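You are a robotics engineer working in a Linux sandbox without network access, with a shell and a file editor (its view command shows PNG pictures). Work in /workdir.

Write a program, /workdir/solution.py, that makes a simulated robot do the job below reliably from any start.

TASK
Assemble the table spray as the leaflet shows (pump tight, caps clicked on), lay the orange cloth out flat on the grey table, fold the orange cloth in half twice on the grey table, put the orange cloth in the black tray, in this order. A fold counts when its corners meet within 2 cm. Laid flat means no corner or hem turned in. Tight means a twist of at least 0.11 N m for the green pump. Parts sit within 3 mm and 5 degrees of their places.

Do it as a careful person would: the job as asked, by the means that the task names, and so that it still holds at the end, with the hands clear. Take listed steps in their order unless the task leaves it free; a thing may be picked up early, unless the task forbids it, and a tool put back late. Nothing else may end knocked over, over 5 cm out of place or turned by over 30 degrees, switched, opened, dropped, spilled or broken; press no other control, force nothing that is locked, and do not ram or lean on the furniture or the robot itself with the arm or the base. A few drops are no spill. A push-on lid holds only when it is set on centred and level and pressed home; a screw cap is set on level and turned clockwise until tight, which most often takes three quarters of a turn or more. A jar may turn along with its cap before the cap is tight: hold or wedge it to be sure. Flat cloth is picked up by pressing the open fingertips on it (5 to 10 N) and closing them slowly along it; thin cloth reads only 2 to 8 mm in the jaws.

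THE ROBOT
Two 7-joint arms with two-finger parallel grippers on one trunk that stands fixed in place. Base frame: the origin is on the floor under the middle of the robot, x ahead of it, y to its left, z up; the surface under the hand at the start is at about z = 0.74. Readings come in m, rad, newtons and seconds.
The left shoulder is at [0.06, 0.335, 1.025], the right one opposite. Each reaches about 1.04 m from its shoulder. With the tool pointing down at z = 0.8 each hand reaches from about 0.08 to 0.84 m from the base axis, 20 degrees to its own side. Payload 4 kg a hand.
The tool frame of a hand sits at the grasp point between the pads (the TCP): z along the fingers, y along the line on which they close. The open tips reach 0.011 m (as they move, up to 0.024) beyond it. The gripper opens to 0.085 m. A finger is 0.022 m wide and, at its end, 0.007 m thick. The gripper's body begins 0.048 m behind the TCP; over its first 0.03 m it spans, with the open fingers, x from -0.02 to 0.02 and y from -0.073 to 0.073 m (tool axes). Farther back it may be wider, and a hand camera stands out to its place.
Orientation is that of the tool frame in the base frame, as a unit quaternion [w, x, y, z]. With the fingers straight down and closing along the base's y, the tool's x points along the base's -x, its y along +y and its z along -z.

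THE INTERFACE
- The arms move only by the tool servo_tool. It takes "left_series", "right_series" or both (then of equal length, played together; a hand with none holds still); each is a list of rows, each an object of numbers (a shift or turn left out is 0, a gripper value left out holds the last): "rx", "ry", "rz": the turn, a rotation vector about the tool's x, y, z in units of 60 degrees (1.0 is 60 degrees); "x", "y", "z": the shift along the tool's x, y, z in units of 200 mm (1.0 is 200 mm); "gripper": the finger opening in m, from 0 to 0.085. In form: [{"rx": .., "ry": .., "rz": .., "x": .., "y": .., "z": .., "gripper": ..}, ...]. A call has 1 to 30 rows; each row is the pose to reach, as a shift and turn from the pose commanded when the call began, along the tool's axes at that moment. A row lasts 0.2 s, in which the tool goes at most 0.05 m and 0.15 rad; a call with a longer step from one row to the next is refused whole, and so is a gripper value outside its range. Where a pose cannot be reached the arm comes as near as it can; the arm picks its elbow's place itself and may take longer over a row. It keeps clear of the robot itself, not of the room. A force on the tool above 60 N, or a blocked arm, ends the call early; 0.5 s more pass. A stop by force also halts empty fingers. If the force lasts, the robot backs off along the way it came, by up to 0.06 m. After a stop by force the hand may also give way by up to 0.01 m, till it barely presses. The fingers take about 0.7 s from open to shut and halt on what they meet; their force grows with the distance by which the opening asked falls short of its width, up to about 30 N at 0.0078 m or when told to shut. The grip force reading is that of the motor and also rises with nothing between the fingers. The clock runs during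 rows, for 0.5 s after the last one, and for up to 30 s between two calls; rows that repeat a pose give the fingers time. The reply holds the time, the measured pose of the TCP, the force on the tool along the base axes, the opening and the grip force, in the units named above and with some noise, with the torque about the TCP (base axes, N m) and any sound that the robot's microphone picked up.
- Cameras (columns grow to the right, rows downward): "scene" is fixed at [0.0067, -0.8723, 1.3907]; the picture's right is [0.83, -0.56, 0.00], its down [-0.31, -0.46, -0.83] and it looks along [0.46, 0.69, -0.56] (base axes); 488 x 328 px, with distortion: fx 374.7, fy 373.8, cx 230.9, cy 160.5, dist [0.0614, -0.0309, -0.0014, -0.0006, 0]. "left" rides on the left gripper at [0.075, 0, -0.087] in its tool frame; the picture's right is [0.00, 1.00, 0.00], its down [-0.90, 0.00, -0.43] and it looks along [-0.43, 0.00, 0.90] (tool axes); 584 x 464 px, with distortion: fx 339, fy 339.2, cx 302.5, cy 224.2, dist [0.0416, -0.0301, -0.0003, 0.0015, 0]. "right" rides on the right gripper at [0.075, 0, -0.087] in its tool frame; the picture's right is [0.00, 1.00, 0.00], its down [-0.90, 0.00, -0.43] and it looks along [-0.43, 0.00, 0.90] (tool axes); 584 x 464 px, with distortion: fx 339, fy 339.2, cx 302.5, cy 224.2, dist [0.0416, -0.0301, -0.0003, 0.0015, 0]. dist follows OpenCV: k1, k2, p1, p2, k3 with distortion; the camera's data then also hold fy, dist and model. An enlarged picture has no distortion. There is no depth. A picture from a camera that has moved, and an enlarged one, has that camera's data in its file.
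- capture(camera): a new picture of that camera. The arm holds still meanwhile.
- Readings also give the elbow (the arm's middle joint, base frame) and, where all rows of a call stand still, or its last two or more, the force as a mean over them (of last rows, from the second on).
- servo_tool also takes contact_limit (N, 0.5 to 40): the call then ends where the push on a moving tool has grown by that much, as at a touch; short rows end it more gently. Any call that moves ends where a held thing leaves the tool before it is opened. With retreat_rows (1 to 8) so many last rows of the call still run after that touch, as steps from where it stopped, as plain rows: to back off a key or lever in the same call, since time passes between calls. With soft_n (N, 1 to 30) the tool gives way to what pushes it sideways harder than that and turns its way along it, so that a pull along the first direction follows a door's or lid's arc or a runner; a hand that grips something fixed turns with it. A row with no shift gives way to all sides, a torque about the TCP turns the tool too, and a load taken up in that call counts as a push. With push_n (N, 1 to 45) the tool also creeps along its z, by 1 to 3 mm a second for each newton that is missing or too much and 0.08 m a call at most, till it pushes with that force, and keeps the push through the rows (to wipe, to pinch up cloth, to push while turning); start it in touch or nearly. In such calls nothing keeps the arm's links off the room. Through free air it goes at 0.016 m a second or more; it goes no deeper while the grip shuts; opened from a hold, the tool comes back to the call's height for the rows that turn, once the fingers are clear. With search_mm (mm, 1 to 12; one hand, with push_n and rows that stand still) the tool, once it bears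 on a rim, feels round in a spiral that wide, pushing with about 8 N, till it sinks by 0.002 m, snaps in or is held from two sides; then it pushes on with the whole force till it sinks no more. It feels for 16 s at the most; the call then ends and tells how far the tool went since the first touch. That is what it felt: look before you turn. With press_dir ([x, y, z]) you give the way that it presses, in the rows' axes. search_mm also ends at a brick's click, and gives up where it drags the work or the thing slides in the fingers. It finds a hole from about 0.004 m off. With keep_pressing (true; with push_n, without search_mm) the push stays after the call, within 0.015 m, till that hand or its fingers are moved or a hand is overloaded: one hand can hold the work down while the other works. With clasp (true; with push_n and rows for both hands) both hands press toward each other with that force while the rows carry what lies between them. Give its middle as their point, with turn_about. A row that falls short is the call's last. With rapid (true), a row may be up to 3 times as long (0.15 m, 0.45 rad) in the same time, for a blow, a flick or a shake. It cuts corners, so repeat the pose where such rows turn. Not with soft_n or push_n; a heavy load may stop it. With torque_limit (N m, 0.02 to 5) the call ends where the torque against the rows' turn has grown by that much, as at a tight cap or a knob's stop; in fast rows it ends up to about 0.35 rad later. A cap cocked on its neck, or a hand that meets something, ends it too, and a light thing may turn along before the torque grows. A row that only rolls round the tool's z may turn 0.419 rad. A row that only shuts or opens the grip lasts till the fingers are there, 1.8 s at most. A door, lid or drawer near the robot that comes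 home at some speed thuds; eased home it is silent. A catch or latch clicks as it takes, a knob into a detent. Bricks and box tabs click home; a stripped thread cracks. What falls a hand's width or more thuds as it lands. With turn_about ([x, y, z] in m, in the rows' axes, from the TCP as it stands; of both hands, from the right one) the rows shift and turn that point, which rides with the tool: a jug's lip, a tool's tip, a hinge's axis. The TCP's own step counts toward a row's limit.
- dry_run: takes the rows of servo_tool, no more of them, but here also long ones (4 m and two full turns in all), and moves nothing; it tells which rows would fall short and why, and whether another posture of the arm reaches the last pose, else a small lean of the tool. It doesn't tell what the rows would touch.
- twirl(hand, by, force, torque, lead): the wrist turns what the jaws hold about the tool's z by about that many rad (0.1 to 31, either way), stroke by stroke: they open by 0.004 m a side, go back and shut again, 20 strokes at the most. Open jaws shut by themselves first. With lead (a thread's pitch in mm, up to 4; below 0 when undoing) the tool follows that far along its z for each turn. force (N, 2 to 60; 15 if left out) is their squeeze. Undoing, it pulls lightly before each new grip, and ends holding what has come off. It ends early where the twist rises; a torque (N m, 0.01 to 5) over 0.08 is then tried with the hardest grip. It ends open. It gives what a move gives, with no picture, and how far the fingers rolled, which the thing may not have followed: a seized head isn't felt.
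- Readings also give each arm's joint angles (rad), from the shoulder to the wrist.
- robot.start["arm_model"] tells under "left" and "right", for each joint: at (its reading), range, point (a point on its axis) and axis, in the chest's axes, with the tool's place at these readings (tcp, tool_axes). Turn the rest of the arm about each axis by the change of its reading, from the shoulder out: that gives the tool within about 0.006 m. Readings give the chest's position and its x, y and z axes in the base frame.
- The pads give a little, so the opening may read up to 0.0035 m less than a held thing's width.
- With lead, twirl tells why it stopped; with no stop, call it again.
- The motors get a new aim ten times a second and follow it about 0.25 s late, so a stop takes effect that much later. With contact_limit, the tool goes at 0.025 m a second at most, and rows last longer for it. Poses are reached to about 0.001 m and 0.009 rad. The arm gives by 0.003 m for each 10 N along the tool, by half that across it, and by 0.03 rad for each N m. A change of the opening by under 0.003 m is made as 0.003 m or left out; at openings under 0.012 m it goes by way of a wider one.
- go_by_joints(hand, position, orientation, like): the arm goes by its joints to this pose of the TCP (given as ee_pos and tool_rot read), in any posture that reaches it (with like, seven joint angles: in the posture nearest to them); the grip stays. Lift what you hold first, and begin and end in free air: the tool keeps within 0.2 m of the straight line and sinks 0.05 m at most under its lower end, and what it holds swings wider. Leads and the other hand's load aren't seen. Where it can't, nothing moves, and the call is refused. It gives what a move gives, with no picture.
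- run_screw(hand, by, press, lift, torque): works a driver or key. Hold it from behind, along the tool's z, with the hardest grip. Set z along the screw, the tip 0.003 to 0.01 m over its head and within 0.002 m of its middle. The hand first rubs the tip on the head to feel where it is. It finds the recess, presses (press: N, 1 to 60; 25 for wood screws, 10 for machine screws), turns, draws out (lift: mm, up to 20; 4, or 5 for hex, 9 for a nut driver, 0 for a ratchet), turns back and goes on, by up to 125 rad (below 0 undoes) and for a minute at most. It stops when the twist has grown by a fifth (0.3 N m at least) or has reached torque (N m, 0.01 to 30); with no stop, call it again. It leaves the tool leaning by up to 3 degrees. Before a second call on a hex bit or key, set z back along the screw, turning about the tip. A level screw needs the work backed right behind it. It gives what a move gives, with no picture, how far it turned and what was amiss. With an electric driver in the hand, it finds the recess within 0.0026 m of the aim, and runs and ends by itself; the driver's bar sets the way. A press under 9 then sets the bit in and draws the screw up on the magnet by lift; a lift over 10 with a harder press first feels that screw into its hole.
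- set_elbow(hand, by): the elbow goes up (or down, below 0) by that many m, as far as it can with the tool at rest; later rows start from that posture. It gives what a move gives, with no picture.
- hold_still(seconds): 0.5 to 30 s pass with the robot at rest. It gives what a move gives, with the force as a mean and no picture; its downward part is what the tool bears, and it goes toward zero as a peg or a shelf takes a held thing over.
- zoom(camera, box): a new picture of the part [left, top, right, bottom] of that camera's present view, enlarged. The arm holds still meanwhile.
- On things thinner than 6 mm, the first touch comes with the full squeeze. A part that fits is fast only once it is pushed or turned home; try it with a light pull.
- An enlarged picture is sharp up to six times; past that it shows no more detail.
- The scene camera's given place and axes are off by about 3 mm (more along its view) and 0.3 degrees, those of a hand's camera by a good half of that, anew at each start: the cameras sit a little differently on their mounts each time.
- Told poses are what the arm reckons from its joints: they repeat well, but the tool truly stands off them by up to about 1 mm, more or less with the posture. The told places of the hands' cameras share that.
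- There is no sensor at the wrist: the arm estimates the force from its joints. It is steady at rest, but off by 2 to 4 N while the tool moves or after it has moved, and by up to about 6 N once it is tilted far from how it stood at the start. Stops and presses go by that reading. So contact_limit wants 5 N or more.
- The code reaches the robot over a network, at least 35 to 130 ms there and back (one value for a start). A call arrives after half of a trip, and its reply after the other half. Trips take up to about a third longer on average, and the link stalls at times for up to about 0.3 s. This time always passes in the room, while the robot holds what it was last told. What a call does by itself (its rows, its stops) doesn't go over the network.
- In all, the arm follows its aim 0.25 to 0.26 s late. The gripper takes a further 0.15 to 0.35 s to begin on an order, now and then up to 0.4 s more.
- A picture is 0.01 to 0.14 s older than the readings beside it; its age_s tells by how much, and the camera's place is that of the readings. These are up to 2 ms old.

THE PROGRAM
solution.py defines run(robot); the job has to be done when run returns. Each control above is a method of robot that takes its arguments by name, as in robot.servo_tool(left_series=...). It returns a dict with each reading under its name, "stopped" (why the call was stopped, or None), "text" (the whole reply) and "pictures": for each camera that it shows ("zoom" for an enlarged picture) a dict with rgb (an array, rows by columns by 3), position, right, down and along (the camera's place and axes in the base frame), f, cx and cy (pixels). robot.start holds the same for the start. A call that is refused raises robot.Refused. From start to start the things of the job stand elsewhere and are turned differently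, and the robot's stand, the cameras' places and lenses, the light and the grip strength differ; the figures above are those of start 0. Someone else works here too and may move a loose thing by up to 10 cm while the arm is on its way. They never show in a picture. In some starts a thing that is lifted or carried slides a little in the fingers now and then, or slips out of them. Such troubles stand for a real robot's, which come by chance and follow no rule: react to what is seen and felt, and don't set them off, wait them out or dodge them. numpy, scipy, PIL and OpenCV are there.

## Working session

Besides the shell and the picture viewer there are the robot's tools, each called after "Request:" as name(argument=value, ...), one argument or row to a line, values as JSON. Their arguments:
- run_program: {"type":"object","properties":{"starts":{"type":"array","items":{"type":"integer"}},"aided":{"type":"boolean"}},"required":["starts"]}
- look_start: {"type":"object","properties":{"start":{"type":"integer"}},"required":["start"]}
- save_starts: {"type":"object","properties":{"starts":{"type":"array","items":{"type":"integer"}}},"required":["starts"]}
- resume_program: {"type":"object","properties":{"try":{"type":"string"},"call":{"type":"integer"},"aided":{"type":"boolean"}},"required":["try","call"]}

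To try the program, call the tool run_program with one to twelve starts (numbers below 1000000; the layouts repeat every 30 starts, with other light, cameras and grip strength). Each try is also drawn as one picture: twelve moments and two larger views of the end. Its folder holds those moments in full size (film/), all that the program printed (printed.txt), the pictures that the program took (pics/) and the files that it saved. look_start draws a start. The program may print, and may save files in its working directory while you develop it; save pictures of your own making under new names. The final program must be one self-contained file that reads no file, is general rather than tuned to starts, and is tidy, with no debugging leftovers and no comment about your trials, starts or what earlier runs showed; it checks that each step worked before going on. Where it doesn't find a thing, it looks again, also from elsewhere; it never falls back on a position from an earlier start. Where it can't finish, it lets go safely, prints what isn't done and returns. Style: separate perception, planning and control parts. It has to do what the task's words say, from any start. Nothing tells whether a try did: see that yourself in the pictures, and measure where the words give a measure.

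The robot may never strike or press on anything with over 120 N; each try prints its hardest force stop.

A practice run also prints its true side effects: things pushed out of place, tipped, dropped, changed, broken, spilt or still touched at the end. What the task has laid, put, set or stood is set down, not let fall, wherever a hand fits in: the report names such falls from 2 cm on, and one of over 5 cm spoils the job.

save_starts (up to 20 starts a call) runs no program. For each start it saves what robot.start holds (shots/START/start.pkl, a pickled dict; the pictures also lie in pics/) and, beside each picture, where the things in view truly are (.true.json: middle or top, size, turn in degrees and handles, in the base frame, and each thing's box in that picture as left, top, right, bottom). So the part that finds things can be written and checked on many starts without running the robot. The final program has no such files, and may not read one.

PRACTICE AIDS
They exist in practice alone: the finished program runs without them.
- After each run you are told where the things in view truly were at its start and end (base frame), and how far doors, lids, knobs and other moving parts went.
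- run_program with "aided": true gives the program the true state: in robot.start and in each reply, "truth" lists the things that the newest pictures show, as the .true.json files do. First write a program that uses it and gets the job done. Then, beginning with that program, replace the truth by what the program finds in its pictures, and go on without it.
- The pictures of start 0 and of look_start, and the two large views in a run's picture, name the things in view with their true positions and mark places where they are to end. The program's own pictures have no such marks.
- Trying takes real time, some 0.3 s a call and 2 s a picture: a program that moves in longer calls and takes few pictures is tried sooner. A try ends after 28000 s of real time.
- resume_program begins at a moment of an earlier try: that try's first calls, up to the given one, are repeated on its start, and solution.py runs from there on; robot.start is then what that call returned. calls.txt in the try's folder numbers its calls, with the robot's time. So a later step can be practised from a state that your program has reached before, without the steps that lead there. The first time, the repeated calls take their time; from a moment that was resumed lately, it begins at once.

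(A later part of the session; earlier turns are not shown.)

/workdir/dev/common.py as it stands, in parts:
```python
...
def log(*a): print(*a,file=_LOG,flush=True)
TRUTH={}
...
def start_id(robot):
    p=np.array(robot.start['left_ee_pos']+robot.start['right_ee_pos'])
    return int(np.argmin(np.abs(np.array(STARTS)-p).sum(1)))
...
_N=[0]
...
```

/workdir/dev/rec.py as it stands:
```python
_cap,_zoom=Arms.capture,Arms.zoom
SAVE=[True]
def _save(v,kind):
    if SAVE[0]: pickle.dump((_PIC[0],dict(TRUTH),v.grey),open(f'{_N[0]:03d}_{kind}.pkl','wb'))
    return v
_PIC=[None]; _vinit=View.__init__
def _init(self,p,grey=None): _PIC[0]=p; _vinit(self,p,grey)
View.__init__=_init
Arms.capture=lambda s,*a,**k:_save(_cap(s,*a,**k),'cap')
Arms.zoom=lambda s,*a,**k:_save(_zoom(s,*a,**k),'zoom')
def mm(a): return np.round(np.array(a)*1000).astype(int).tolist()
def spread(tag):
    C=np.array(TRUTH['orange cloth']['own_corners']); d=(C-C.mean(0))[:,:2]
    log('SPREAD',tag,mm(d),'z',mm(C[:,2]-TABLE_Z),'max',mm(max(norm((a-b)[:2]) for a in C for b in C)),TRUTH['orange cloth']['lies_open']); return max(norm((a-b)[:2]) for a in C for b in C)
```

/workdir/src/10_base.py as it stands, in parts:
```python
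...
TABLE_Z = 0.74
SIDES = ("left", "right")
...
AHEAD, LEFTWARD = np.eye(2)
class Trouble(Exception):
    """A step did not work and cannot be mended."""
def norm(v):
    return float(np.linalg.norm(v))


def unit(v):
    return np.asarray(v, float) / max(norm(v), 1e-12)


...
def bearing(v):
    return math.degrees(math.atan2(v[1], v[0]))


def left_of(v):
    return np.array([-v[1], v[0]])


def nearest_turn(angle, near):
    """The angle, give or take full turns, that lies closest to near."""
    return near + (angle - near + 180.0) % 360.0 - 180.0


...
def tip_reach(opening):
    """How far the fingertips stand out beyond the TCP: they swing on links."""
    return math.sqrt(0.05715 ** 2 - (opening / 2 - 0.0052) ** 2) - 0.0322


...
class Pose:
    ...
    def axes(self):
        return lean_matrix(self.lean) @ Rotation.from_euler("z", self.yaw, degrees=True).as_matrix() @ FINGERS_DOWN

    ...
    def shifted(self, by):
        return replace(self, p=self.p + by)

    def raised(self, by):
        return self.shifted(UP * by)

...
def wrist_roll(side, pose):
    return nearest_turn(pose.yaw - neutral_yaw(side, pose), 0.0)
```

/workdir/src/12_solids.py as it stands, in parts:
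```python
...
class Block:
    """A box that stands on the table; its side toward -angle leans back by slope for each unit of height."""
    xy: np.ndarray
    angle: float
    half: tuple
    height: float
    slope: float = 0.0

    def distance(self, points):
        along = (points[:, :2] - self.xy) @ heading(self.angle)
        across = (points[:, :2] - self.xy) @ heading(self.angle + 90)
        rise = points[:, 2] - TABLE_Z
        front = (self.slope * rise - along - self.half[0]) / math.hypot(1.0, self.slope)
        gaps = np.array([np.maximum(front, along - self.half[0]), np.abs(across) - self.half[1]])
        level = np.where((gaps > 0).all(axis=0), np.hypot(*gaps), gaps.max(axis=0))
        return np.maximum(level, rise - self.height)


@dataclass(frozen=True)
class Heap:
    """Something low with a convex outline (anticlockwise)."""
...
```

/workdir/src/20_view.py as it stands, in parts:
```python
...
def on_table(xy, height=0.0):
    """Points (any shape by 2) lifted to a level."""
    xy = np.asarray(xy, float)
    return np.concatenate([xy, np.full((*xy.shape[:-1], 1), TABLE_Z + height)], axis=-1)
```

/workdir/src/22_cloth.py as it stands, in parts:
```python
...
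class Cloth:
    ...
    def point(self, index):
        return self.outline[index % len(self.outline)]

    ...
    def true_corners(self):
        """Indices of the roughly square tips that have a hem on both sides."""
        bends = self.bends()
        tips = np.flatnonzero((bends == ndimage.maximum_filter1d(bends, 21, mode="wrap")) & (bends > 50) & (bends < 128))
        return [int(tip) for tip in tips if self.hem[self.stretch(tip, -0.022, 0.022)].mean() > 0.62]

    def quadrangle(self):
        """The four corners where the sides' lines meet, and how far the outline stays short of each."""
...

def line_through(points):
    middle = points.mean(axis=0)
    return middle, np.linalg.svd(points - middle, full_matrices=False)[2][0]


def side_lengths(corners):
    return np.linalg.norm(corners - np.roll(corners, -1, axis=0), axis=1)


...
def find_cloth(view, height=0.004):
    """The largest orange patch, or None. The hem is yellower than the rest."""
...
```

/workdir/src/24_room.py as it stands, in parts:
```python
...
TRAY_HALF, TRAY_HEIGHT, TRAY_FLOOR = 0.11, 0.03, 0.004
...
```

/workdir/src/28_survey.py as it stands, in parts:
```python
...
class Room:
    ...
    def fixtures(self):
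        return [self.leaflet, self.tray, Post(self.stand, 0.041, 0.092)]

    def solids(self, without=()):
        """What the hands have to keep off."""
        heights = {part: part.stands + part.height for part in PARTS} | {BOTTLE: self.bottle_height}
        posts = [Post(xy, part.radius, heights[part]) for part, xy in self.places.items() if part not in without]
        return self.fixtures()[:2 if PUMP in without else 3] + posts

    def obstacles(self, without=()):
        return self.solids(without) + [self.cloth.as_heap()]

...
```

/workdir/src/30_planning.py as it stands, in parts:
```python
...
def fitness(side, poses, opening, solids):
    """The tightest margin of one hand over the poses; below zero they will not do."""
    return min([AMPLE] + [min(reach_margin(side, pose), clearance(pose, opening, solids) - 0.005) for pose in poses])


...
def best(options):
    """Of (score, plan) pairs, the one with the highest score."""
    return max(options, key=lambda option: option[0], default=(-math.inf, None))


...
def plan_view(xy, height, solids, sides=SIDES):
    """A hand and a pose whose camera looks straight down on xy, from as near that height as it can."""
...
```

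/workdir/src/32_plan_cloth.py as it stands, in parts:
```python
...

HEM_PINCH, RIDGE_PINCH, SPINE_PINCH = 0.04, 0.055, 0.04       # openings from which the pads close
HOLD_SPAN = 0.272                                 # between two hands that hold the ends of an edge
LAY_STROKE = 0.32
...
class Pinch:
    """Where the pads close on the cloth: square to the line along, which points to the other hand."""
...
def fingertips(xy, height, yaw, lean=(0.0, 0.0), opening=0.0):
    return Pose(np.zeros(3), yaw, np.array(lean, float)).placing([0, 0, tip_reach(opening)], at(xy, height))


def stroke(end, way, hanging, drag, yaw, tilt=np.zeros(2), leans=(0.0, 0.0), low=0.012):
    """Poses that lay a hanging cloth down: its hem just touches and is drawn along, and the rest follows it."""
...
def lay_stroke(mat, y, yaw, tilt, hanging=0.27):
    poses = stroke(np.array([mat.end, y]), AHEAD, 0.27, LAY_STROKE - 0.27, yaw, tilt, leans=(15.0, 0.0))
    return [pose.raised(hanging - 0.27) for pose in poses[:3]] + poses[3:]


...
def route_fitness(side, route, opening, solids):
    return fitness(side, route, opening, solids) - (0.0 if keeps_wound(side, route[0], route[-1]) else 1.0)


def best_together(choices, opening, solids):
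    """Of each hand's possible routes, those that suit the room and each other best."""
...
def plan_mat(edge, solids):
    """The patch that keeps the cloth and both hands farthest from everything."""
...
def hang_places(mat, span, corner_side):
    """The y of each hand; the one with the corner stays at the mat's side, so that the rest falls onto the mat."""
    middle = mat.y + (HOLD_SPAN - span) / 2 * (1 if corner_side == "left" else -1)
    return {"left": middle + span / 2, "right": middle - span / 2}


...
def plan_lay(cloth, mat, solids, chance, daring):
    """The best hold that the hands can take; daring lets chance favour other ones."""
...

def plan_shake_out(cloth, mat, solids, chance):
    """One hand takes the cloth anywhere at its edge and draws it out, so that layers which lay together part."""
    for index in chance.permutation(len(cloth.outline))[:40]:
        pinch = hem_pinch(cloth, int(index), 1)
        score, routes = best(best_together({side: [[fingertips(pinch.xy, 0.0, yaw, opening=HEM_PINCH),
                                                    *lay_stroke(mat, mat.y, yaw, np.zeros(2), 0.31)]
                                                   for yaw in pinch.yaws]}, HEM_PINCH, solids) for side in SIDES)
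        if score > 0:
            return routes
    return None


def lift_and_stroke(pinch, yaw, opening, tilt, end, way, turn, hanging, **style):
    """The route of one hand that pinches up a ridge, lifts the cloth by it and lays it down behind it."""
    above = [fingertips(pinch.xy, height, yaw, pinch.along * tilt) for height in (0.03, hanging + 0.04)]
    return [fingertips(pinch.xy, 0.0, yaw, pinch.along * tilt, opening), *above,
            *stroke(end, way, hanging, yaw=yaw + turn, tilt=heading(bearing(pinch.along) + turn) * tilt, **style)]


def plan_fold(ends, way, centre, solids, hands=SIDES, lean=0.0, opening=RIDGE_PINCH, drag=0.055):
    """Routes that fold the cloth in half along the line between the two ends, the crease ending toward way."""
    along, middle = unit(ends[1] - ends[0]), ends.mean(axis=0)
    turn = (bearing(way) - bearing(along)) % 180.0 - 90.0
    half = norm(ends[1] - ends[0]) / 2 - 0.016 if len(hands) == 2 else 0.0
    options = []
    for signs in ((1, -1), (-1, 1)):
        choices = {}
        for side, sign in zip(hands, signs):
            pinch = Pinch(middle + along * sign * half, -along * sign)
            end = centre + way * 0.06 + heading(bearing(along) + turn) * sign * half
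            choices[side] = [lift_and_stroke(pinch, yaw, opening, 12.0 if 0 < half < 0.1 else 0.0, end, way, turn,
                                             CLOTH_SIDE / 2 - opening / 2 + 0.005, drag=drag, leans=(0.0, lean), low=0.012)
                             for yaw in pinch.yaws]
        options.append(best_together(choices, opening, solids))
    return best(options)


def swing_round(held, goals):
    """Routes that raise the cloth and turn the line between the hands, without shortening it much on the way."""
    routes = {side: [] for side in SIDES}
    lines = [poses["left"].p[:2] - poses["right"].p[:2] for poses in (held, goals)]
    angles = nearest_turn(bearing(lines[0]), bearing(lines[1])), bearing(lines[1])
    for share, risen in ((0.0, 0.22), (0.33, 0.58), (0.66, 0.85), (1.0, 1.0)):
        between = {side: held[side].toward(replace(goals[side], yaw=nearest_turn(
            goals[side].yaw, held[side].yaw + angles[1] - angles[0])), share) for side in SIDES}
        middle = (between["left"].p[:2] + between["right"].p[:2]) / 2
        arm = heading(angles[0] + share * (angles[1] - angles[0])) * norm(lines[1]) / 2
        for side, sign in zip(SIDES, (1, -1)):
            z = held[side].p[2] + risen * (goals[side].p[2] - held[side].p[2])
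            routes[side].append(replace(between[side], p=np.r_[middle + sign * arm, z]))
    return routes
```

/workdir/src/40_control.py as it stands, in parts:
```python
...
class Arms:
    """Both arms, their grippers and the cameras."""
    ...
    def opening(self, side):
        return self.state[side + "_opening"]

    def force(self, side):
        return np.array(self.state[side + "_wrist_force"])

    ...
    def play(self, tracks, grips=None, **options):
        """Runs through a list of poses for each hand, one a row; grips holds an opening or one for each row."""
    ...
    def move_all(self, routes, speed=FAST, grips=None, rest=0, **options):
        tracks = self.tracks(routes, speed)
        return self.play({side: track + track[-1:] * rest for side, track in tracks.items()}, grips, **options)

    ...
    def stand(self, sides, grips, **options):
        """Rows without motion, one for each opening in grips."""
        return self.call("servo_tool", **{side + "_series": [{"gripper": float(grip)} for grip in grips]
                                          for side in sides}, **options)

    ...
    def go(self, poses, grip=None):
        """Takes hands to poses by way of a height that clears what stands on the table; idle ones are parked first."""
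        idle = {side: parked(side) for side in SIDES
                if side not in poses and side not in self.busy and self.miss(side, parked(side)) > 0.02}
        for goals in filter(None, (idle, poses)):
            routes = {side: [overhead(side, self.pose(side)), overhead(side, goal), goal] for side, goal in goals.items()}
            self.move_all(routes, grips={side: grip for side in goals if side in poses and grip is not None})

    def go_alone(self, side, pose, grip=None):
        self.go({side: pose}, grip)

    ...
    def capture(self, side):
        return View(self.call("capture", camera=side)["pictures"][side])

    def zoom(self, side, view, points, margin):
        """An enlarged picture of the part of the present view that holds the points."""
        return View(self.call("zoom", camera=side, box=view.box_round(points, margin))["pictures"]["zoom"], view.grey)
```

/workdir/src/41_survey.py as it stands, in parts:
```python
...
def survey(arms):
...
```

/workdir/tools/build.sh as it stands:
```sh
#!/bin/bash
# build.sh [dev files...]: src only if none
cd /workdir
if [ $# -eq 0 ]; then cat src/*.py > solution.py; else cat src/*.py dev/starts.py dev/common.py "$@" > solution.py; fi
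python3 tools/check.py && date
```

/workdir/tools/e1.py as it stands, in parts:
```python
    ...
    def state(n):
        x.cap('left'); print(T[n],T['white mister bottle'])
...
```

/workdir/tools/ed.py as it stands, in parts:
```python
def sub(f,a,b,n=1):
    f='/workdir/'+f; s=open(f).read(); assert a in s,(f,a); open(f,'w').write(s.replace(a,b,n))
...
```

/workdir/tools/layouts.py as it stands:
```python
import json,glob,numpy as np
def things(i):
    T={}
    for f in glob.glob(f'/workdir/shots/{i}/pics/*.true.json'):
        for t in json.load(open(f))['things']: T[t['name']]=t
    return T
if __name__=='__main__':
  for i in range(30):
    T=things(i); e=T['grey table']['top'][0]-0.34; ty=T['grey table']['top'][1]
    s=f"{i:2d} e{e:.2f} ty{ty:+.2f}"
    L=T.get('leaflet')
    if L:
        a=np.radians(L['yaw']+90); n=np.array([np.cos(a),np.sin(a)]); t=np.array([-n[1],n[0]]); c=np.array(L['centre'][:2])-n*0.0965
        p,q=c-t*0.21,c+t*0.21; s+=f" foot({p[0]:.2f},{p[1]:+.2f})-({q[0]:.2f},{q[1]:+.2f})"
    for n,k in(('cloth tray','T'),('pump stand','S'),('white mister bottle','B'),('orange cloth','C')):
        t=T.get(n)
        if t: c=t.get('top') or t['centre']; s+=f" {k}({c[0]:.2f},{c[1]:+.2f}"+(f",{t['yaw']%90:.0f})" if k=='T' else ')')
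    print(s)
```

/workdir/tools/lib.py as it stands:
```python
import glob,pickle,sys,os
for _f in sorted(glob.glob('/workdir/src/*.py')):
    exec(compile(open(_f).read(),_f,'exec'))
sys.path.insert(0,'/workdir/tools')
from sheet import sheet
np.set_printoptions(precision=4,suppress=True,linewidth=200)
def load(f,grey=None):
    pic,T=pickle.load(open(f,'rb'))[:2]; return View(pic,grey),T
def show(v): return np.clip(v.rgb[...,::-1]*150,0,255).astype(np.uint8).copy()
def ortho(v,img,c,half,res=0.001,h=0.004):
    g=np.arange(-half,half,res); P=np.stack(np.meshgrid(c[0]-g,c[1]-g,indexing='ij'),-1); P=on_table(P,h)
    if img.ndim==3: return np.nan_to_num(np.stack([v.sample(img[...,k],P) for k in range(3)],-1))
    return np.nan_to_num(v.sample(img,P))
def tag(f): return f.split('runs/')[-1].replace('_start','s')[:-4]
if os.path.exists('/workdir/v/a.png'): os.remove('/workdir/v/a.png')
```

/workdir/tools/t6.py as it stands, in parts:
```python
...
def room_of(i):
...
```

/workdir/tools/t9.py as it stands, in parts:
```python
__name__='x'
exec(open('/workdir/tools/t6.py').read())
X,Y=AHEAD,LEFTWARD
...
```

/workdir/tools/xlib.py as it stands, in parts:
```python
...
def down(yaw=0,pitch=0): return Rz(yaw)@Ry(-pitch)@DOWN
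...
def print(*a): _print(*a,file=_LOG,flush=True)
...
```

View /workdir/v/a.png

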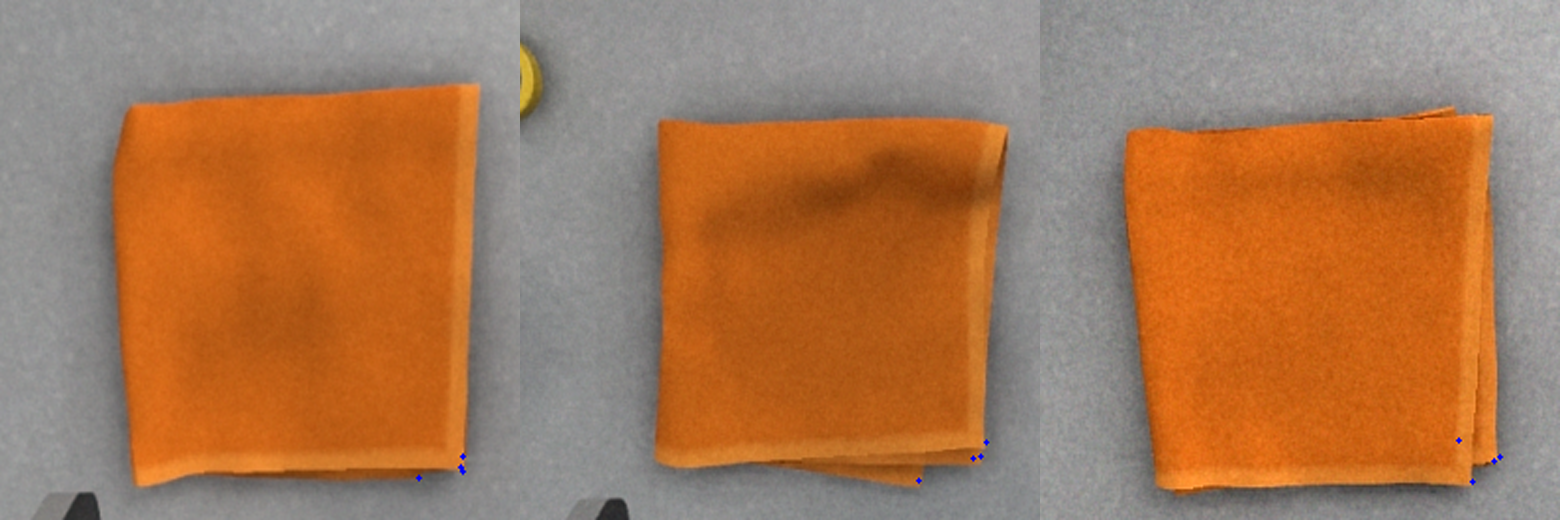

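```bash
cd /workdir && cat tools/ed.py && python3 - <<'E'
exec(open('tools/ed.py').read())
# hollow tray
sub('src/12_solids.py','''    slope: float = 0.0

    def distance(self, points):
        along''','''    slope: float = 0.0
    hollow: bool = False

    def distance(self, points):
        along''')
sub('src/12_solids.py','''        return np.maximum(level, rise - self.height)


@dataclass(frozen=True)
class Heap''','''        return np.maximum(np.maximum(level, -0.003 - level) if self.hollow else level, rise - self.height)


@dataclass(frozen=True)
class Heap''')
s=open('src/32_plan_cloth.py').read()
a=s.index('def plan_shake_out'); b=s.index('def swing_round')
new='''def plan_shake_out(cloth, mat, solids, chance):
    """One hand takes the top layer alone, if it can near a corner, and draws it out, so that the layers part."""
    corners = cloth.true_corners()
    places = [*chance.permutation(corners)[:int(chance.random() < 0.8) * 4], *chance.permutation(len(cloth.outline))[:20]]
    for index in map(int, places):
        inward = unit(cloth.centre - cloth.point(index))
        pinch = Pinch(cloth.point(index) + inward * 0.042, inward)
        score, routes = best(best_together({side: [[fingertips(pinch.xy, 0.0, yaw + turn, opening=HEM_PINCH),
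                                                    fingertips(pinch.xy, 0.3, yaw + turn),
                                                    *lay_stroke(mat, mat.y, yaw + turn, np.zeros(2), 0.32)]
                                                   for yaw in pinch.yaws for turn in (0.0, 45.0, -45.0)]},
                                           HEM_PINCH, solids) for side in SIDES)
        if score > 0 and cloth.depth(pinch.xy) > 0.015:
            return routes
    return None


@dataclass(frozen=True)
class Knack:
    """How a crease is pinched up and laid down again."""
    opening: float
    press: float
    hanging: float                                # the cloth's length below the fingertips
    drag: float = 0.055
    lean: float = 0.0                             # of the fingers toward the trailing cloth, at the end
    low: float = 0.012
    lead: float = 0.0                             # by which the half that ends underneath is taken longer
    release: float = 0.03
    inset: float = 0.016
    taut: float = 0.0
    speed: float = 0.011


def crease_route(middle, front, end, way, offset, tilt, twist, knack):
    """The route of a hand that holds a crease offset to the left of its middle, as seen toward front: it lifts
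    the cloth, turns front into way, and lays it down with the middle at end."""
    turn = nearest_turn(bearing(way) - bearing(front), 0.0)
    start, top = end - way * (knack.hanging + knack.drag), knack.hanging + 0.04

    def hand(xy, height, share, opening=0.0):
        ahead = heading(bearing(front) + turn * share)
        aside = left_of(ahead) * np.sign(offset)
        return fingertips(xy + aside * (abs(offset) + knack.taut * (height > 0)), height,
                          bearing(front) + turn * share + twist, -aside * tilt, opening)

    last = hand(end, 0.0, 1.0)
    return [hand(middle, 0.0, 0.0, knack.opening), hand(middle, 0.03, 0.0), hand(middle, top, 0.0),
            *(hand(middle + (start - middle) * share, top, share) for share in (0.33, 0.67)),
            *stroke(last.p[:2] + last.axes[:2, 2] * tip_reach(0.0), way, knack.hanging, knack.drag, last.yaw, last.lean,
                    (knack.lean / 2, knack.lean), knack.low)]


def plan_fold(middle, length, fronts, mat, solids, knack):
    """(margin, way, routes) for folding the cloth in half across one of the fronts. Both hands pinch up a ridge
    of that length; the crease is laid down toward way, and the half that lay toward front ends underneath."""
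    def rate(front, way, spot, sign):
        choices = {side: [crease_route(middle - front * knack.lead / 2, front, spot + way * 0.055, way,
                                       hand * sign * (length / 2 - knack.inset), tilt, twist, knack)
                          for twist in (90.0, -90.0) for tilt in ((0.0,) if length > 0.2 else (0.0, 10.0, 20.0))]
                   for side, hand in zip(SIDES, (1, -1))}
        margin, routes = best_together(choices, knack.opening, solids)
        return min(margin, 0.012) - 2e-5 * abs(nearest_turn(bearing(way) - bearing(front), 0.0)), (margin, way, routes)

    def options(spot):
        for front in fronts:
            for way in (heading(angle) for angle in ((0, 180) if length > 0.2 else range(0, 360, 45))):
                for sign in (1, -1):
                    if way @ front > -0.3 and min(left_of(front)[1] * sign, left_of(way)[1] * sign) > -0.4:
                        yield rate(front, way, spot, sign)

    return best(option for shift in (0.0, 0.04) for option in options(mat.centre + AHEAD * shift))[1]


def plan_stow(spine, outward, depth, goal, ways, floor, solids, knack):
    """(margin, way, route) for the right hand, which takes the folded cloth by its spine and lays it round goal."""
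    bite = knack.opening - knack.inset

    def rate(way, twist):
        route = crease_route(spine - outward * bite, outward, goal + way * (depth / 2 - bite - 0.004), way, 0.0, 0.0, twist,
                             replace(knack, hanging=depth - bite))
        route = [fingertips(spine - outward * (bite - knack.opening / 2), 0.0, route[0].yaw, -outward * knack.lead, knack.opening),
                 route[1], *(pose.raised(0.03) for pose in route[2:6]), *(pose.raised(floor) for pose in route[6:])]
        opened = route[-1].shifted(np.r_[way * knack.release / 2, -knack.low])
        margin = min(route_fitness("right", route, 0.0, solids), fitness("right", [route[0], opened], knack.opening, solids))
        return min(margin, 0.004) + 0.001 * way @ outward - 1e-5 * abs(wrist_roll("right", route[0])), (margin, way, route)

    return best(rate(way, twist) for way in ways for twist in (90.0, -90.0))[1]


'''
open('src/32_plan_cloth.py','w').write(s[:a]+new+s[b:])
sub('src/32_plan_cloth.py','HEM_PINCH, RIDGE_PINCH, SPINE_PINCH = 0.04, 0.055, 0.04       # openings from which the pads close','HEM_PINCH = 0.04                                  # the opening from which the pads close')
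sub('src/22_cloth.py','''def line_through(points):''','''def lies_flat(cloth):
    corners, gaps = cloth.quadrangle()
    sides = side_lengths(corners)
    return bool(cloth.whole and sides.min() > 0.285 and sides.max() < 0.307 and gaps.max() < 0.0065
                and cloth.area > 0.082 and cloth.hem.mean() > 0.94)


def side_toward(corners, way):
    """The middle of the quadrangle's side that faces that way, its outward normal, and the depth behind it."""
    ends = np.roll(corners, -1, axis=0)
    normals = np.array([-left_of(unit(edge)) for edge in ends - corners])
    side = int(np.argmax(normals @ way))
    middles = (corners + ends) / 2
    return middles[side], normals[side], float((middles[side] - middles[side - 2]) @ normals[side])


def line_through(points):''')
E
cat > src/42_cloth_work.py <<'E'
FIRST_FOLD = Knack(opening=0.055, press=10.0, hanging=0.125, lead=0.003)
SECOND_FOLD = Knack(opening=0.055, press=11.0, hanging=0.125, lead=0.008)
STOWING = Knack(opening=0.04, press=7.0, hanging=0.11, drag=0.025, low=0.008, inset=0.006, release=0.04, lead=0.0, speed=0.008)


class ClothWork:
    """Lays the cloth flat, folds it twice and puts it in the tray."""

    def __init__(self, arms, room, mat):
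        self.arms, self.room, self.mat = arms, room, mat
        self.place = room.cloth.centre
        self.chance = np.random.default_rng(0)

    def look(self, height=0.5, level=0.004):
        """The whole cloth, from straight above."""
        for spot in [self.place] + [self.place + 0.15 * heading(angle) for angle in (0, 90, 180, 270)]:
            for _ in range(3):
                side, pose = plan_view(spot, height, self.room.solids())
                self.arms.go_alone(side, pose, 0.085)
                view = self.arms.capture(side)
                cloth = find_cloth(view, level)
                if cloth is None:
                    break
                if cloth.whole and norm(cloth.centre - spot) < 0.05:
                    close = find_cloth(self.arms.zoom(side, view, on_table(cloth.outline), 14), level)
                    cloth = close if close is not None and close.whole else cloth
                    break
                spot, height = cloth.centre, height if cloth.whole else 0.55
            if cloth is not None:
                self.place, self.room.cloth = cloth.centre, cloth
                return cloth
        raise Trouble("the cloth is nowhere to be seen")

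    def press_on(self, poses, opening, press):
        arms = self.arms
        arms.go(poses={side: pose.raised(0.05) for side, pose in poses.items()}, grip=opening)
        arms.move_all({side: [pose.raised(0.01)] for side, pose in poses.items()}, speed=0.012)
        arms.stand(poses, [opening] * 7, push_n=press)

    def pinch(self, poses, opening, press):
        """Presses the open pads on the cloth and closes them along it; tells whether each hand has some."""
        self.press_on(poses, opening, press)
        self.arms.stand(poses, [*np.linspace(opening, 0.013, 4)[1:], 0, 0], push_n=press)
        self.arms.move_all({side: [self.arms.pose(side).raised(0.012)] for side in poses}, speed=0.006)
        return self.holding(poses)

    def holding(self, sides):
        return all(self.arms.opening(side) > 0.0007 for side in sides)

    def let_go(self, sides, opening):
        arms = self.arms
        arms.stand(sides, [opening])
        backed = {side: arms.pose(side).shifted(-0.035 * arms.pose(side).axes[:, 2]) for side in sides}
        arms.move_all({side: [pose, pose.raised(0.06)] for side, pose in backed.items()}, speed=0.015)
        MARK("free")

    def stretch(self, hang, span, most):
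        """Moves the hands apart until the cloth between them is taut; gives their distance then."""
        arms = self.arms
        for _ in range(3):
            arms.move_all(hang(most), speed=0.004, contact_limit=5)
            line = arms.pose("left").p - arms.pose("right").p
            span = min(most, span + norm(line) - norm(hang(span)["left"][0].p - hang(span)["right"][0].p))
            if (arms.force("right") - arms.force("left")) @ unit(line) > 3.0 or span > most - 0.004:
                break
        return span - 0.004

    def lay(self, plan):
        """Lifts the cloth by two places, lets it hang and draws it down onto the mat."""
        arms, mat = self.arms, self.mat
        if not self.pinch(plan.pinches, HEM_PINCH, 7):
            return self.let_go(SIDES, 0.055)
        held = {side: arms.pose(side) for side in SIDES}
        line = held["left"].p[:2] - held["right"].p[:2]
        slack = max(min(norm(line), plan.span) - 0.015, 0.11)

        def hang(span):
            return {side: [fingertips([mat.end - LAY_STROKE + 0.08, y], 0.34, plan.hangs[side].yaw, plan.hangs[side].lean)]
                    for side, y in hang_places(mat, plan.span, plan.corner_side).items()
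                    for y in [y + (span - plan.span) / 2 * (1 if side == "left" else -1)]}

        arms.move_all(swing_round(held, {side: poses[0] for side, poses in hang(slack).items()}), speed=0.03)
        span = self.stretch(hang, slack, min(plan.span + 0.06, 0.29))
        log("SPAN", mm(plan.span), mm(span))
        hanging = 0.27 + 0.35 * max(0.0, HOLD_SPAN - span)
        strokes = {side: lay_stroke(mat, y, plan.hangs[side].yaw, plan.hangs[side].lean, hanging)
                   for side, y in hang_places(mat, span, plan.corner_side).items()}
        self.draw_down(strokes, 0.016)
        self.let_go(SIDES, 0.055)
        self.place = mat.centre + AHEAD * 0.02

    def draw_down(self, routes, speed):
        """Runs the routes, with a rest for the cloth to hang still before their last poses."""
        self.arms.move_all({side: route[:-4] for side, route in routes.items()}, speed=0.016, rest=2)
        MARK("hang")
        self.arms.move_all({side: route[-4:] for side, route in routes.items()}, speed=speed)
        MARK("down")

    def lift_and_lay(self, routes, opening, press, release, speed):
        held = self.pinch({side: route[0] for side, route in routes.items()}, opening, press)
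        MARK("pinched")
        if held:
            self.draw_down({side: route[1:] for side, route in routes.items()}, speed)
            self.place = self.mat.centre
        self.let_go(list(routes), release)

    def shake_out(self, cloth):
        routes = plan_shake_out(cloth, self.mat, self.room.solids(), self.chance)
        if routes is None:
            raise Trouble("the cloth is out of reach")
        self.lift_and_lay(routes, HEM_PINCH, 5, 0.055, 0.02)

    def flatten(self):
        """Lays the cloth out again and again until it is flat; when that brings nothing, shakes it out."""
        stale, largest = 0, 0.0
        for _ in range(16):
            cloth = self.look()
            SEEN("lay", cloth)
            if lies_flat(cloth):
                return cloth
            stale, largest = 0 if cloth.area > largest + 0.004 else stale + 1, max(largest, cloth.area)
            plan = plan_lay(cloth, self.mat, self.room.solids(), self.chance, 0.15 * stale) if stale < 3 else None
            if plan is None:
                self.shake_out(cloth)
                stale, largest = 0, 0.0
            else:
                self.lay(plan)
        raise Trouble("the cloth does not come to lie flat")

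    def fold(self, cloth, across, knack):
        """Halves the cloth's extent along across; gives the way that the new crease faces."""
        corners = cloth.quadrangle()[0]
        ends = [side_toward(corners, sign * left_of(across))[0] for sign in (1, -1)]
        front = -left_of(unit(ends[0] - ends[1]))
        margin, way, routes = plan_fold(np.mean(ends, axis=0), norm(ends[0] - ends[1]), FRONTS(front), self.mat,
                                        self.room.solids(), knack)
        log("FOLDPLAN", mm(margin), way, [np.round(r[0].lean) for r in routes.values()])
        if margin < -0.003:
            return None
        self.lift_and_lay(routes, knack.opening, knack.press, knack.release, knack.speed)
        return way

    def scoop(self, way, openings, press):
        """Changes the opening while the pad that is farther from way stays where it presses the cloth down."""
        pose, first = self.arms.pose("right"), self.arms.opening("right")
        track = [pose.shifted(np.r_[way, 0.0] * ADV[0] * (max(opening, 0.008) - max(first, 0.008)) / 2) for opening in openings]
        self.arms.play({"right": track}, {"right": openings}, **({"push_n": press} if press else {}))

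    def stow(self, cloth, spine_way, goal, ways, floor, knack):
        arms = self.arms
        spine, outward, depth = side_toward(cloth.quadrangle()[0], spine_way)
        margin, way, route = plan_stow(spine, outward, depth, goal, ways, floor, self.room.solids(), knack)
        log("STOWPLAN", mm(margin), way, mm(depth))
        if margin < -0.003:
            return None
        self.press_on({"right": route[0]}, knack.opening, knack.press)
        self.scoop(outward, [*np.arange(knack.opening, 0.012, -0.004)[1:], 0.0, 0.0, 0.0, 0.0], knack.press)
        MARK("pinched")
        self.draw_down({"right": route[1:]}, knack.speed)
        if RELPRESS[0]:
            arms.stand(["right"], [0.0] * 5, push_n=RELPRESS[0])
        self.scoop(way, [*np.arange(0.013, knack.release, 0.004), knack.release, knack.release], RELPRESS[0])
        MARK("opened")
        self.let_go(["right"], knack.release)
        self.place = goal
        return way
E
grep -n "Block(" src/24_room.py; grep -n "^TRAY\|^LEAFLET" src/24_room.py
```

```text
def sub(f,a,b,n=1):
    f='/workdir/'+f; s=open(f).read(); assert a in s,(f,a); open(f,'w').write(s.replace(a,b,n))
def cut(f,a,b,new):
    f='/workdir/'+f; s=open(f).read(); i=s.index(a); j=s.index(b,i+1) if b else len(s); open(f,'w').write(s[:i]+new+s[j:])
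52:    return float(scores.max()), Block(middle, angle, (TRAY_HALF, TRAY_HALF), TRAY_HEIGHT)
91:    return Block(back * (foot * back[0] + LEAFLET_HALF[0]) + left_of(back) * middle, bearing(back),
5:TRAY_HALF, TRAY_HEIGHT, TRAY_FLOOR = 0.11, 0.03, 0.004
6:LEAFLET_HALF, LEAFLET_HEIGHT = (0.0965, 0.21), 0.265
```

```bash
cd /workdir && python3 - <<'E'
exec(open('tools/ed.py').read())
s=open('src/42_cloth_work.py').read().replace('self.room.solids()','self.solids')
s=s.replace('''        self.chance = np.random.default_rng(0)
''','''        self.solids = [replace(solid, hollow=True) if solid is room.tray else solid for solid in room.solids()]
        self.chance = np.random.default_rng(0)
''')
open('src/42_cloth_work.py','w').write(s)
E
cat > dev/clothrec.py <<'E'
import json
_J=open('data.jsonl','w'); CTX={}; ADV=[1.0]; RELPRESS=[4.0]
def FRONTS(f): return (f,-f)
def corners(): return np.array(TRUTH['orange cloth']['own_corners'])
def rec(**k):
    t=TRUTH['orange cloth']; print(json.dumps(dict(CTX,n=_N[0],C=t['own_corners'],open=t['lies_open'],top=t['top_z'],**k),default=lambda a:np.asarray(a).tolist()),file=_J,flush=True)
def MARK(tag):
    rec(tag=tag); log('MARK',tag,mm(corners()-[0,0,TABLE_Z]),TRUTH['orange cloth']['lies_open'],TRUTH['orange cloth']['top_z'])
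def SEEN(tag,c):
    q,g=c.quadrangle(); C=corners()
    rec(tag='seen'+tag,quad=q,gaps=g,area=c.area,hem=c.hem.mean(),seams=len(c.seams),whole=bool(c.whole))
    log('SEEN',tag,'sides',mm(side_lengths(q)),'gaps',mm(g),'area %.4f hem %.2f'%(c.area,c.hem.mean()),len(c.seams),c.whole,'tc',len(c.true_corners()),'| true',mm(side_lengths(C[:,:2])),TRUTH['orange cloth']['lies_open'])
def err1():
    C=corners()[:,:2]; return min(max(norm(C[0]-C[1]),norm(C[2]-C[3])),max(norm(C[0]-C[3]),norm(C[1]-C[2])))
def err2():
    C=corners()[:,:2]; return max(norm(a-b) for a in C for b in C)
E
cat > dev/cyc1.py <<'E'
CYCLES=2
def pick(rng,base,**opts): return replace(base,**{k:float(rng.choice(v)) for k,v in opts.items()})
def cycles(arms,room,mat,rng):
    W=ClothWork(arms,room,mat)
    for k in range(CYCLES):
        CTX.clear(); CTX.update(cycle=k,stage='lay'); cloth=W.flatten()
        f1=pick(rng,FIRST_FOLD,opening=[0.04,0.055],taut=[0,0.002],drag=[0.055,0.08])
        CTX.update(stage='f1',knack=f1.__dict__); way=W.fold(cloth,AHEAD,f1); CTX['way']=way
        cloth=W.look(0.44); SEEN('f1',cloth); log('ERR1',mm(err1()),f1)
        if err1()<0.02:
            f2=pick(rng,SECOND_FOLD,opening=[0.04,0.055,0.07],press=[8,12,18],lean=[0,45])
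            CTX.update(stage='f2',knack=f2.__dict__); way=W.fold(cloth,left_of(way),f2); CTX['way']=way
            cloth=W.look(0.32,0.01); SEEN('f2',cloth); log('ERR2',mm(err2()),f2)
            for j in range(3):
                if way is None or err2()>0.045: break
                st=pick(rng,STOWING,opening=[0.035,0.045],lead=[0,8],press=[5,10]); st=replace(st,release=st.opening); ADV[0]=float(rng.choice([0,1,1])); RELPRESS[0]=float(rng.choice([0,4]))
                CTX.update(stage='st%d'%j,knack=dict(st.__dict__,adv=ADV[0],rel=RELPRESS[0]),way0=way)
                if j<2: way=W.stow(cloth,way,mat.centre,[way],0.0,st)
                else: way=W.stow(cloth,way,room.tray.xy,[heading(room.tray.angle+a) for a in (0,90,180,270)],TRAY_FLOOR,st)
                CTX['way']=way; cloth=W.look(0.32,0.01); SEEN('st',cloth); log('ERRS',mm(err2()),st,ADV,RELPRESS)
        CTX.update(stage='undo'); W.shake_out(cloth)
def run(robot):
    arms=Arms(robot); room=survey(arms); mat=plan_mat(room.edge,room.fixtures()); log('MAT',mat)
    cycles(arms,room,mat,np.random.default_rng(int(abs(arms.state['left_ee_pos'][0]*1e4)+room.cloth.area*1e7)))
E
sed -i 's/^CYCLES=2/CYCLES=1/' dev/cyc1.py
cat > tools/t12.py <<'E'
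__name__='x'
exec(open('/workdir/tools/t6.py').read())
import time
for i in range(30):
    room=room_of(i)
    if room is None: continue
    S=room.fixtures(); mat=plan_mat(room.edge,S); c=mat.centre; S[1]=replace(S[1],hollow=True); t=time.time()
    m,way,r=plan_fold(c,0.295,(AHEAD,-AHEAD),mat,S,FIRST_FOLD); s=f"{i:2d} e{room.edge:.2f} c{c} f1 {m*1000:+.0f} {bearing(way):.0f}"
    c2=c-way*0.015
    for lean in (0,45):
        m,way,r=plan_fold(c2,0.147,(LEFTWARD,-LEFTWARD),mat,S,replace(SECOND_FOLD,lean=lean)); s+=f" | f2 {m*1000:+.0f} {bearing(way):.0f} {[round(norm(x[0].lean)) for x in r.values()]}"
        m,w2,r=plan_stow(c+way*0.055,way,0.145,room.tray.xy,[heading(room.tray.angle+a) for a in (0,90,180,270)],0.004,S,STOWING); s+=f" st {m*1000:+.0f} {bearing(w2):.0f}"
    print(s,'%.1f'%(time.time()-t))
E
tools/build.sh dev/rec.py dev/clothrec.py dev/cyc1.py; python3 tools/t12.py
```

```text
UNDEFINED SKEW in bring
UNDEFINED SKEW in bring
UNDEFINED HOOK in bring
UNDEFINED HOOK in bring
UNDEFINED HOOK in leave
UNDEFINED HOOK in slip_on
UNDEFINED HOOK in screw_on
UNDEFINED TIGHT in screw_on
UNDEFINED HOOK in screw_on
UNDEFINED HOOK in click_on
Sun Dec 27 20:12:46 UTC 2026
 0 e0.18 c[ 0.4075 -0.12  ] f1 +13 0 | f2 +15 -90 [10, 10] st +6 -102 | f2 +10 90 [0, 20] st +6 78 5.2
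 1 e0.28 c[0.4825 0.015 ] f1 +30 0 | f2 +16 -90 [20, 0] st +6 -68 | f2 +12 90 [0, 20] st +6 112 5.2
 2 e0.23 c[ 0.4375 -0.015 ] f1 +17 0 | f2 +14 -90 [10, 10] st +6 -109 | f2 +13 90 [10, 10] st +6 71 5.1
 3 e0.18 c[0.4075 0.015 ] f1 +30 0 | f2 +25 90 [10, 20] st +6 53 | f2 +13 90 [10, 10] st +6 53 5.1
 4 e0.28 c[0.4825 0.06  ] f1 +30 0 | f2 +5 90 [20, 0] st +6 74 | f2 +0 135 [10, 20] st +6 164 5.1
 5 e0.18 c[0.4075 0.165 ] f1 +30 0 | f2 +11 90 [10, 10] st +6 70 | f2 -4 -90 [10, 10] st +6 -110 5.3
 6 e0.18 c[0.4375 0.045 ] f1 +12 0 | f2 +15 90 [10, 20] st +6 74 | f2 +7 -90 [10, 10] st +6 -106 5.1
 7 e0.23 c[0.4225 0.09  ] f1 +30 0 | f2 +13 90 [10, 10] st +6 77 | f2 +12 135 [20, 20] st +6 167 5.3
 8 e0.33 c[ 0.5325 -0.135 ] f1 +30 0 | f2 +5 45 [20, 10] st +6 76 | f2 +0 -135 [20, 10] st +6 -104 5.3
 9 e0.18 c[0.4075 0.06  ] f1 +26 0 | f2 +15 90 [10, 10] st +6 54 | f2 +12 90 [0, 20] st +6 54 5.1
10 e0.23 c[0.4375 0.    ] f1 +30 0 | f2 +15 90 [10, 10] st +6 55 | f2 +13 90 [10, 10] st +6 55 4.9
11 e0.23 c[0.4375 0.12  ] f1 +30 0 | f2 +17 90 [20, 10] st +6 102 | f2 +2 -90 [20, 0] st +6 -78 4.8
12 e0.33 c[0.5325 0.15  ] f1 +30 0 | f2 +4 135 [10, 20] st +6 95 | f2 +0 135 [10, 20] st +6 95 4.8
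13 e0.18 c[0.4075 0.045 ] f1 +30 0 | f2 +28 90 [10, 20] st +6 82 | f2 +12 90 [0, 20] st +6 82 4.7
14 e0.28 c[0.4525 0.195 ] f1 +30 0 | f2 +14 90 [0, 20] st +6 88 | f2 -2 -90 [0, 20] st +6 -92 4.9
15 e0.23 c[0.4375 0.075 ] f1 +30 0 | f2 +23 90 [20, 10] st +6 122 | f2 +11 0 [20, 20] st +6 32 4.7
16 e0.23 c[0.4375 0.135 ] f1 +22 0 | f2 +15 90 [20, 10] st +6 97 | f2 -7 -90 [10, 10] st +6 -83 4.7
17 e0.33 c[0.5775 0.    ] f1 +13 180 | f2 -19 -45 [0, 20] st +6 -75 | f2 -18 180 [20, 0] st +6 -165 4.7
18 e0.23 c[ 0.4375 -0.09  ] f1 +30 0 | f2 +26 -90 [10, 20] st +6 -99 | f2 +9 -135 [20, 20] st +6 -99 4.1
20 e0.28 c[ 0.5425 -0.03  ] f1 +24 0 | f2 +5 -45 [10, 20] st +6 -1 | f2 +0 180 [20, 10] st +6 179 4.4
21 e0.33 c[0.5475 0.075 ] f1 +30 0 | f2 +4 180 [10, 20] st +6 168 | f2 -0 135 [10, 20] st +6 168 4.7
22 e0.28 c[0.4975 0.105 ] f1 +30 0 | f2 +15 90 [20, 0] st +6 83 | f2 +12 135 [20, 20] st +6 173 4.8
23 e0.18 c[0.4075 0.06  ] f1 +30 0 | f2 +15 90 [10, 10] st +6 77 | f2 +12 90 [0, 20] st +6 77 5.0
24 e0.23 c[0.4375 0.09  ] f1 +30 0 | f2 +21 90 [20, 10] st +6 68 | f2 +7 -90 [0, 20] st +6 -112 5.2
25 e0.38 c[ 0.5825 -0.015 ] f1 +30 0 | f2 -5 45 [20, 10] st +6 83 | f2 -11 -90 [20, 0] st +6 -97 4.9
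26 e0.28 c[ 0.4825 -0.12  ] f1 +30 0 | f2 +16 -90 [0, 20] st +6 -73 | f2 +9 -135 [20, 20] st +6 -163 4.9
27 e0.18 c[ 0.4075 -0.075 ] f1 +30 0 | f2 +15 -90 [10, 10] st +6 -94 | f2 +13 90 [10, 10] st +6 86 4.8
28 e0.38 c[ 0.5825 -0.03  ] f1 +8 0 | f2 -8 45 [20, 10] st +6 21 | f2 -7 180 [20, 10] st +6 111 4.8
29 e0.28 c[ 0.4975 -0.03  ] f1 +2 180 | f2 +6 -90 [20, 0] st +6 -69 | f2 +12 90 [0, 20] st +6 111 4.8
```

Request:
run_program(
  starts=[60],
  aided=true,
)

```text
start 60: the program ran to its end; ended at 377 s after 143 calls; force stops 0; side effects: none; picture: runs/023_start60/film.png
truly, at the start (base frame, m): white mister bottle middle [0.606, 0.162, 0.803], turned 129.0 degrees; yellow neck ring middle [0.31, 0.251, 0.744], turned -175.0 degrees; green pump middle [0.382, 0.122, 0.809], turned -86.0 degrees; spray button middle [0.574, 0.002, 0.748], turned -99.0 degrees; blue cover middle [0.37, 0.218, 0.756], turned -163.0 degrees; orange cloth middle [0.363, -0.079, 0.756], its own corners [[0.446, -0.025, 0.745], [0.416, -0.119, 0.743], [0.431, -0.186, 0.744], [0.214, -0.052, 0.76]], 33% lying open; grey table top [0.53, -0.11, 0.74], turned -90.0 degrees; cloth tray top [0.375, -0.45, 0.744], turned -102.0 degrees; pump stand middle [0.382, 0.122, 0.786], turned -86.0 degrees; black tray middle [0.375, -0.45, 0.755], turned -102.0 degrees; leaflet middle [0.764, -0.021, 0.873], turned -92.0 degrees
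truly, at the end (base frame, m): white mister bottle middle [0.606, 0.162, 0.803], turned 129.0 degrees; yellow neck ring middle [0.31, 0.251, 0.744], turned -175.0 degrees; green pump middle [0.382, 0.122, 0.809], turned -86.0 degrees; spray button middle [0.578, 0.01, 0.748], turned -117.0 degrees; blue cover middle [0.37, 0.218, 0.756], turned -163.0 degrees; orange cloth middle [0.441, -0.127, 0.753], its own corners [[0.304, -0.14, 0.743], [0.312, -0.061, 0.741], [0.498, -0.053, 0.769], [0.5, -0.056, 0.774]], 29% lying open; grey table top [0.53, -0.11, 0.74], turned -90.0 degrees; cloth tray top [0.375, -0.45, 0.744], turned -102.0 degrees; leaflet middle [0.764, -0.021, 0.873], turned -92.0 degrees; pump stand middle [0.382, 0.122, 0.786], turned -86.0 degrees; black tray middle [0.375, -0.45, 0.755], turned -102.0 degrees
```

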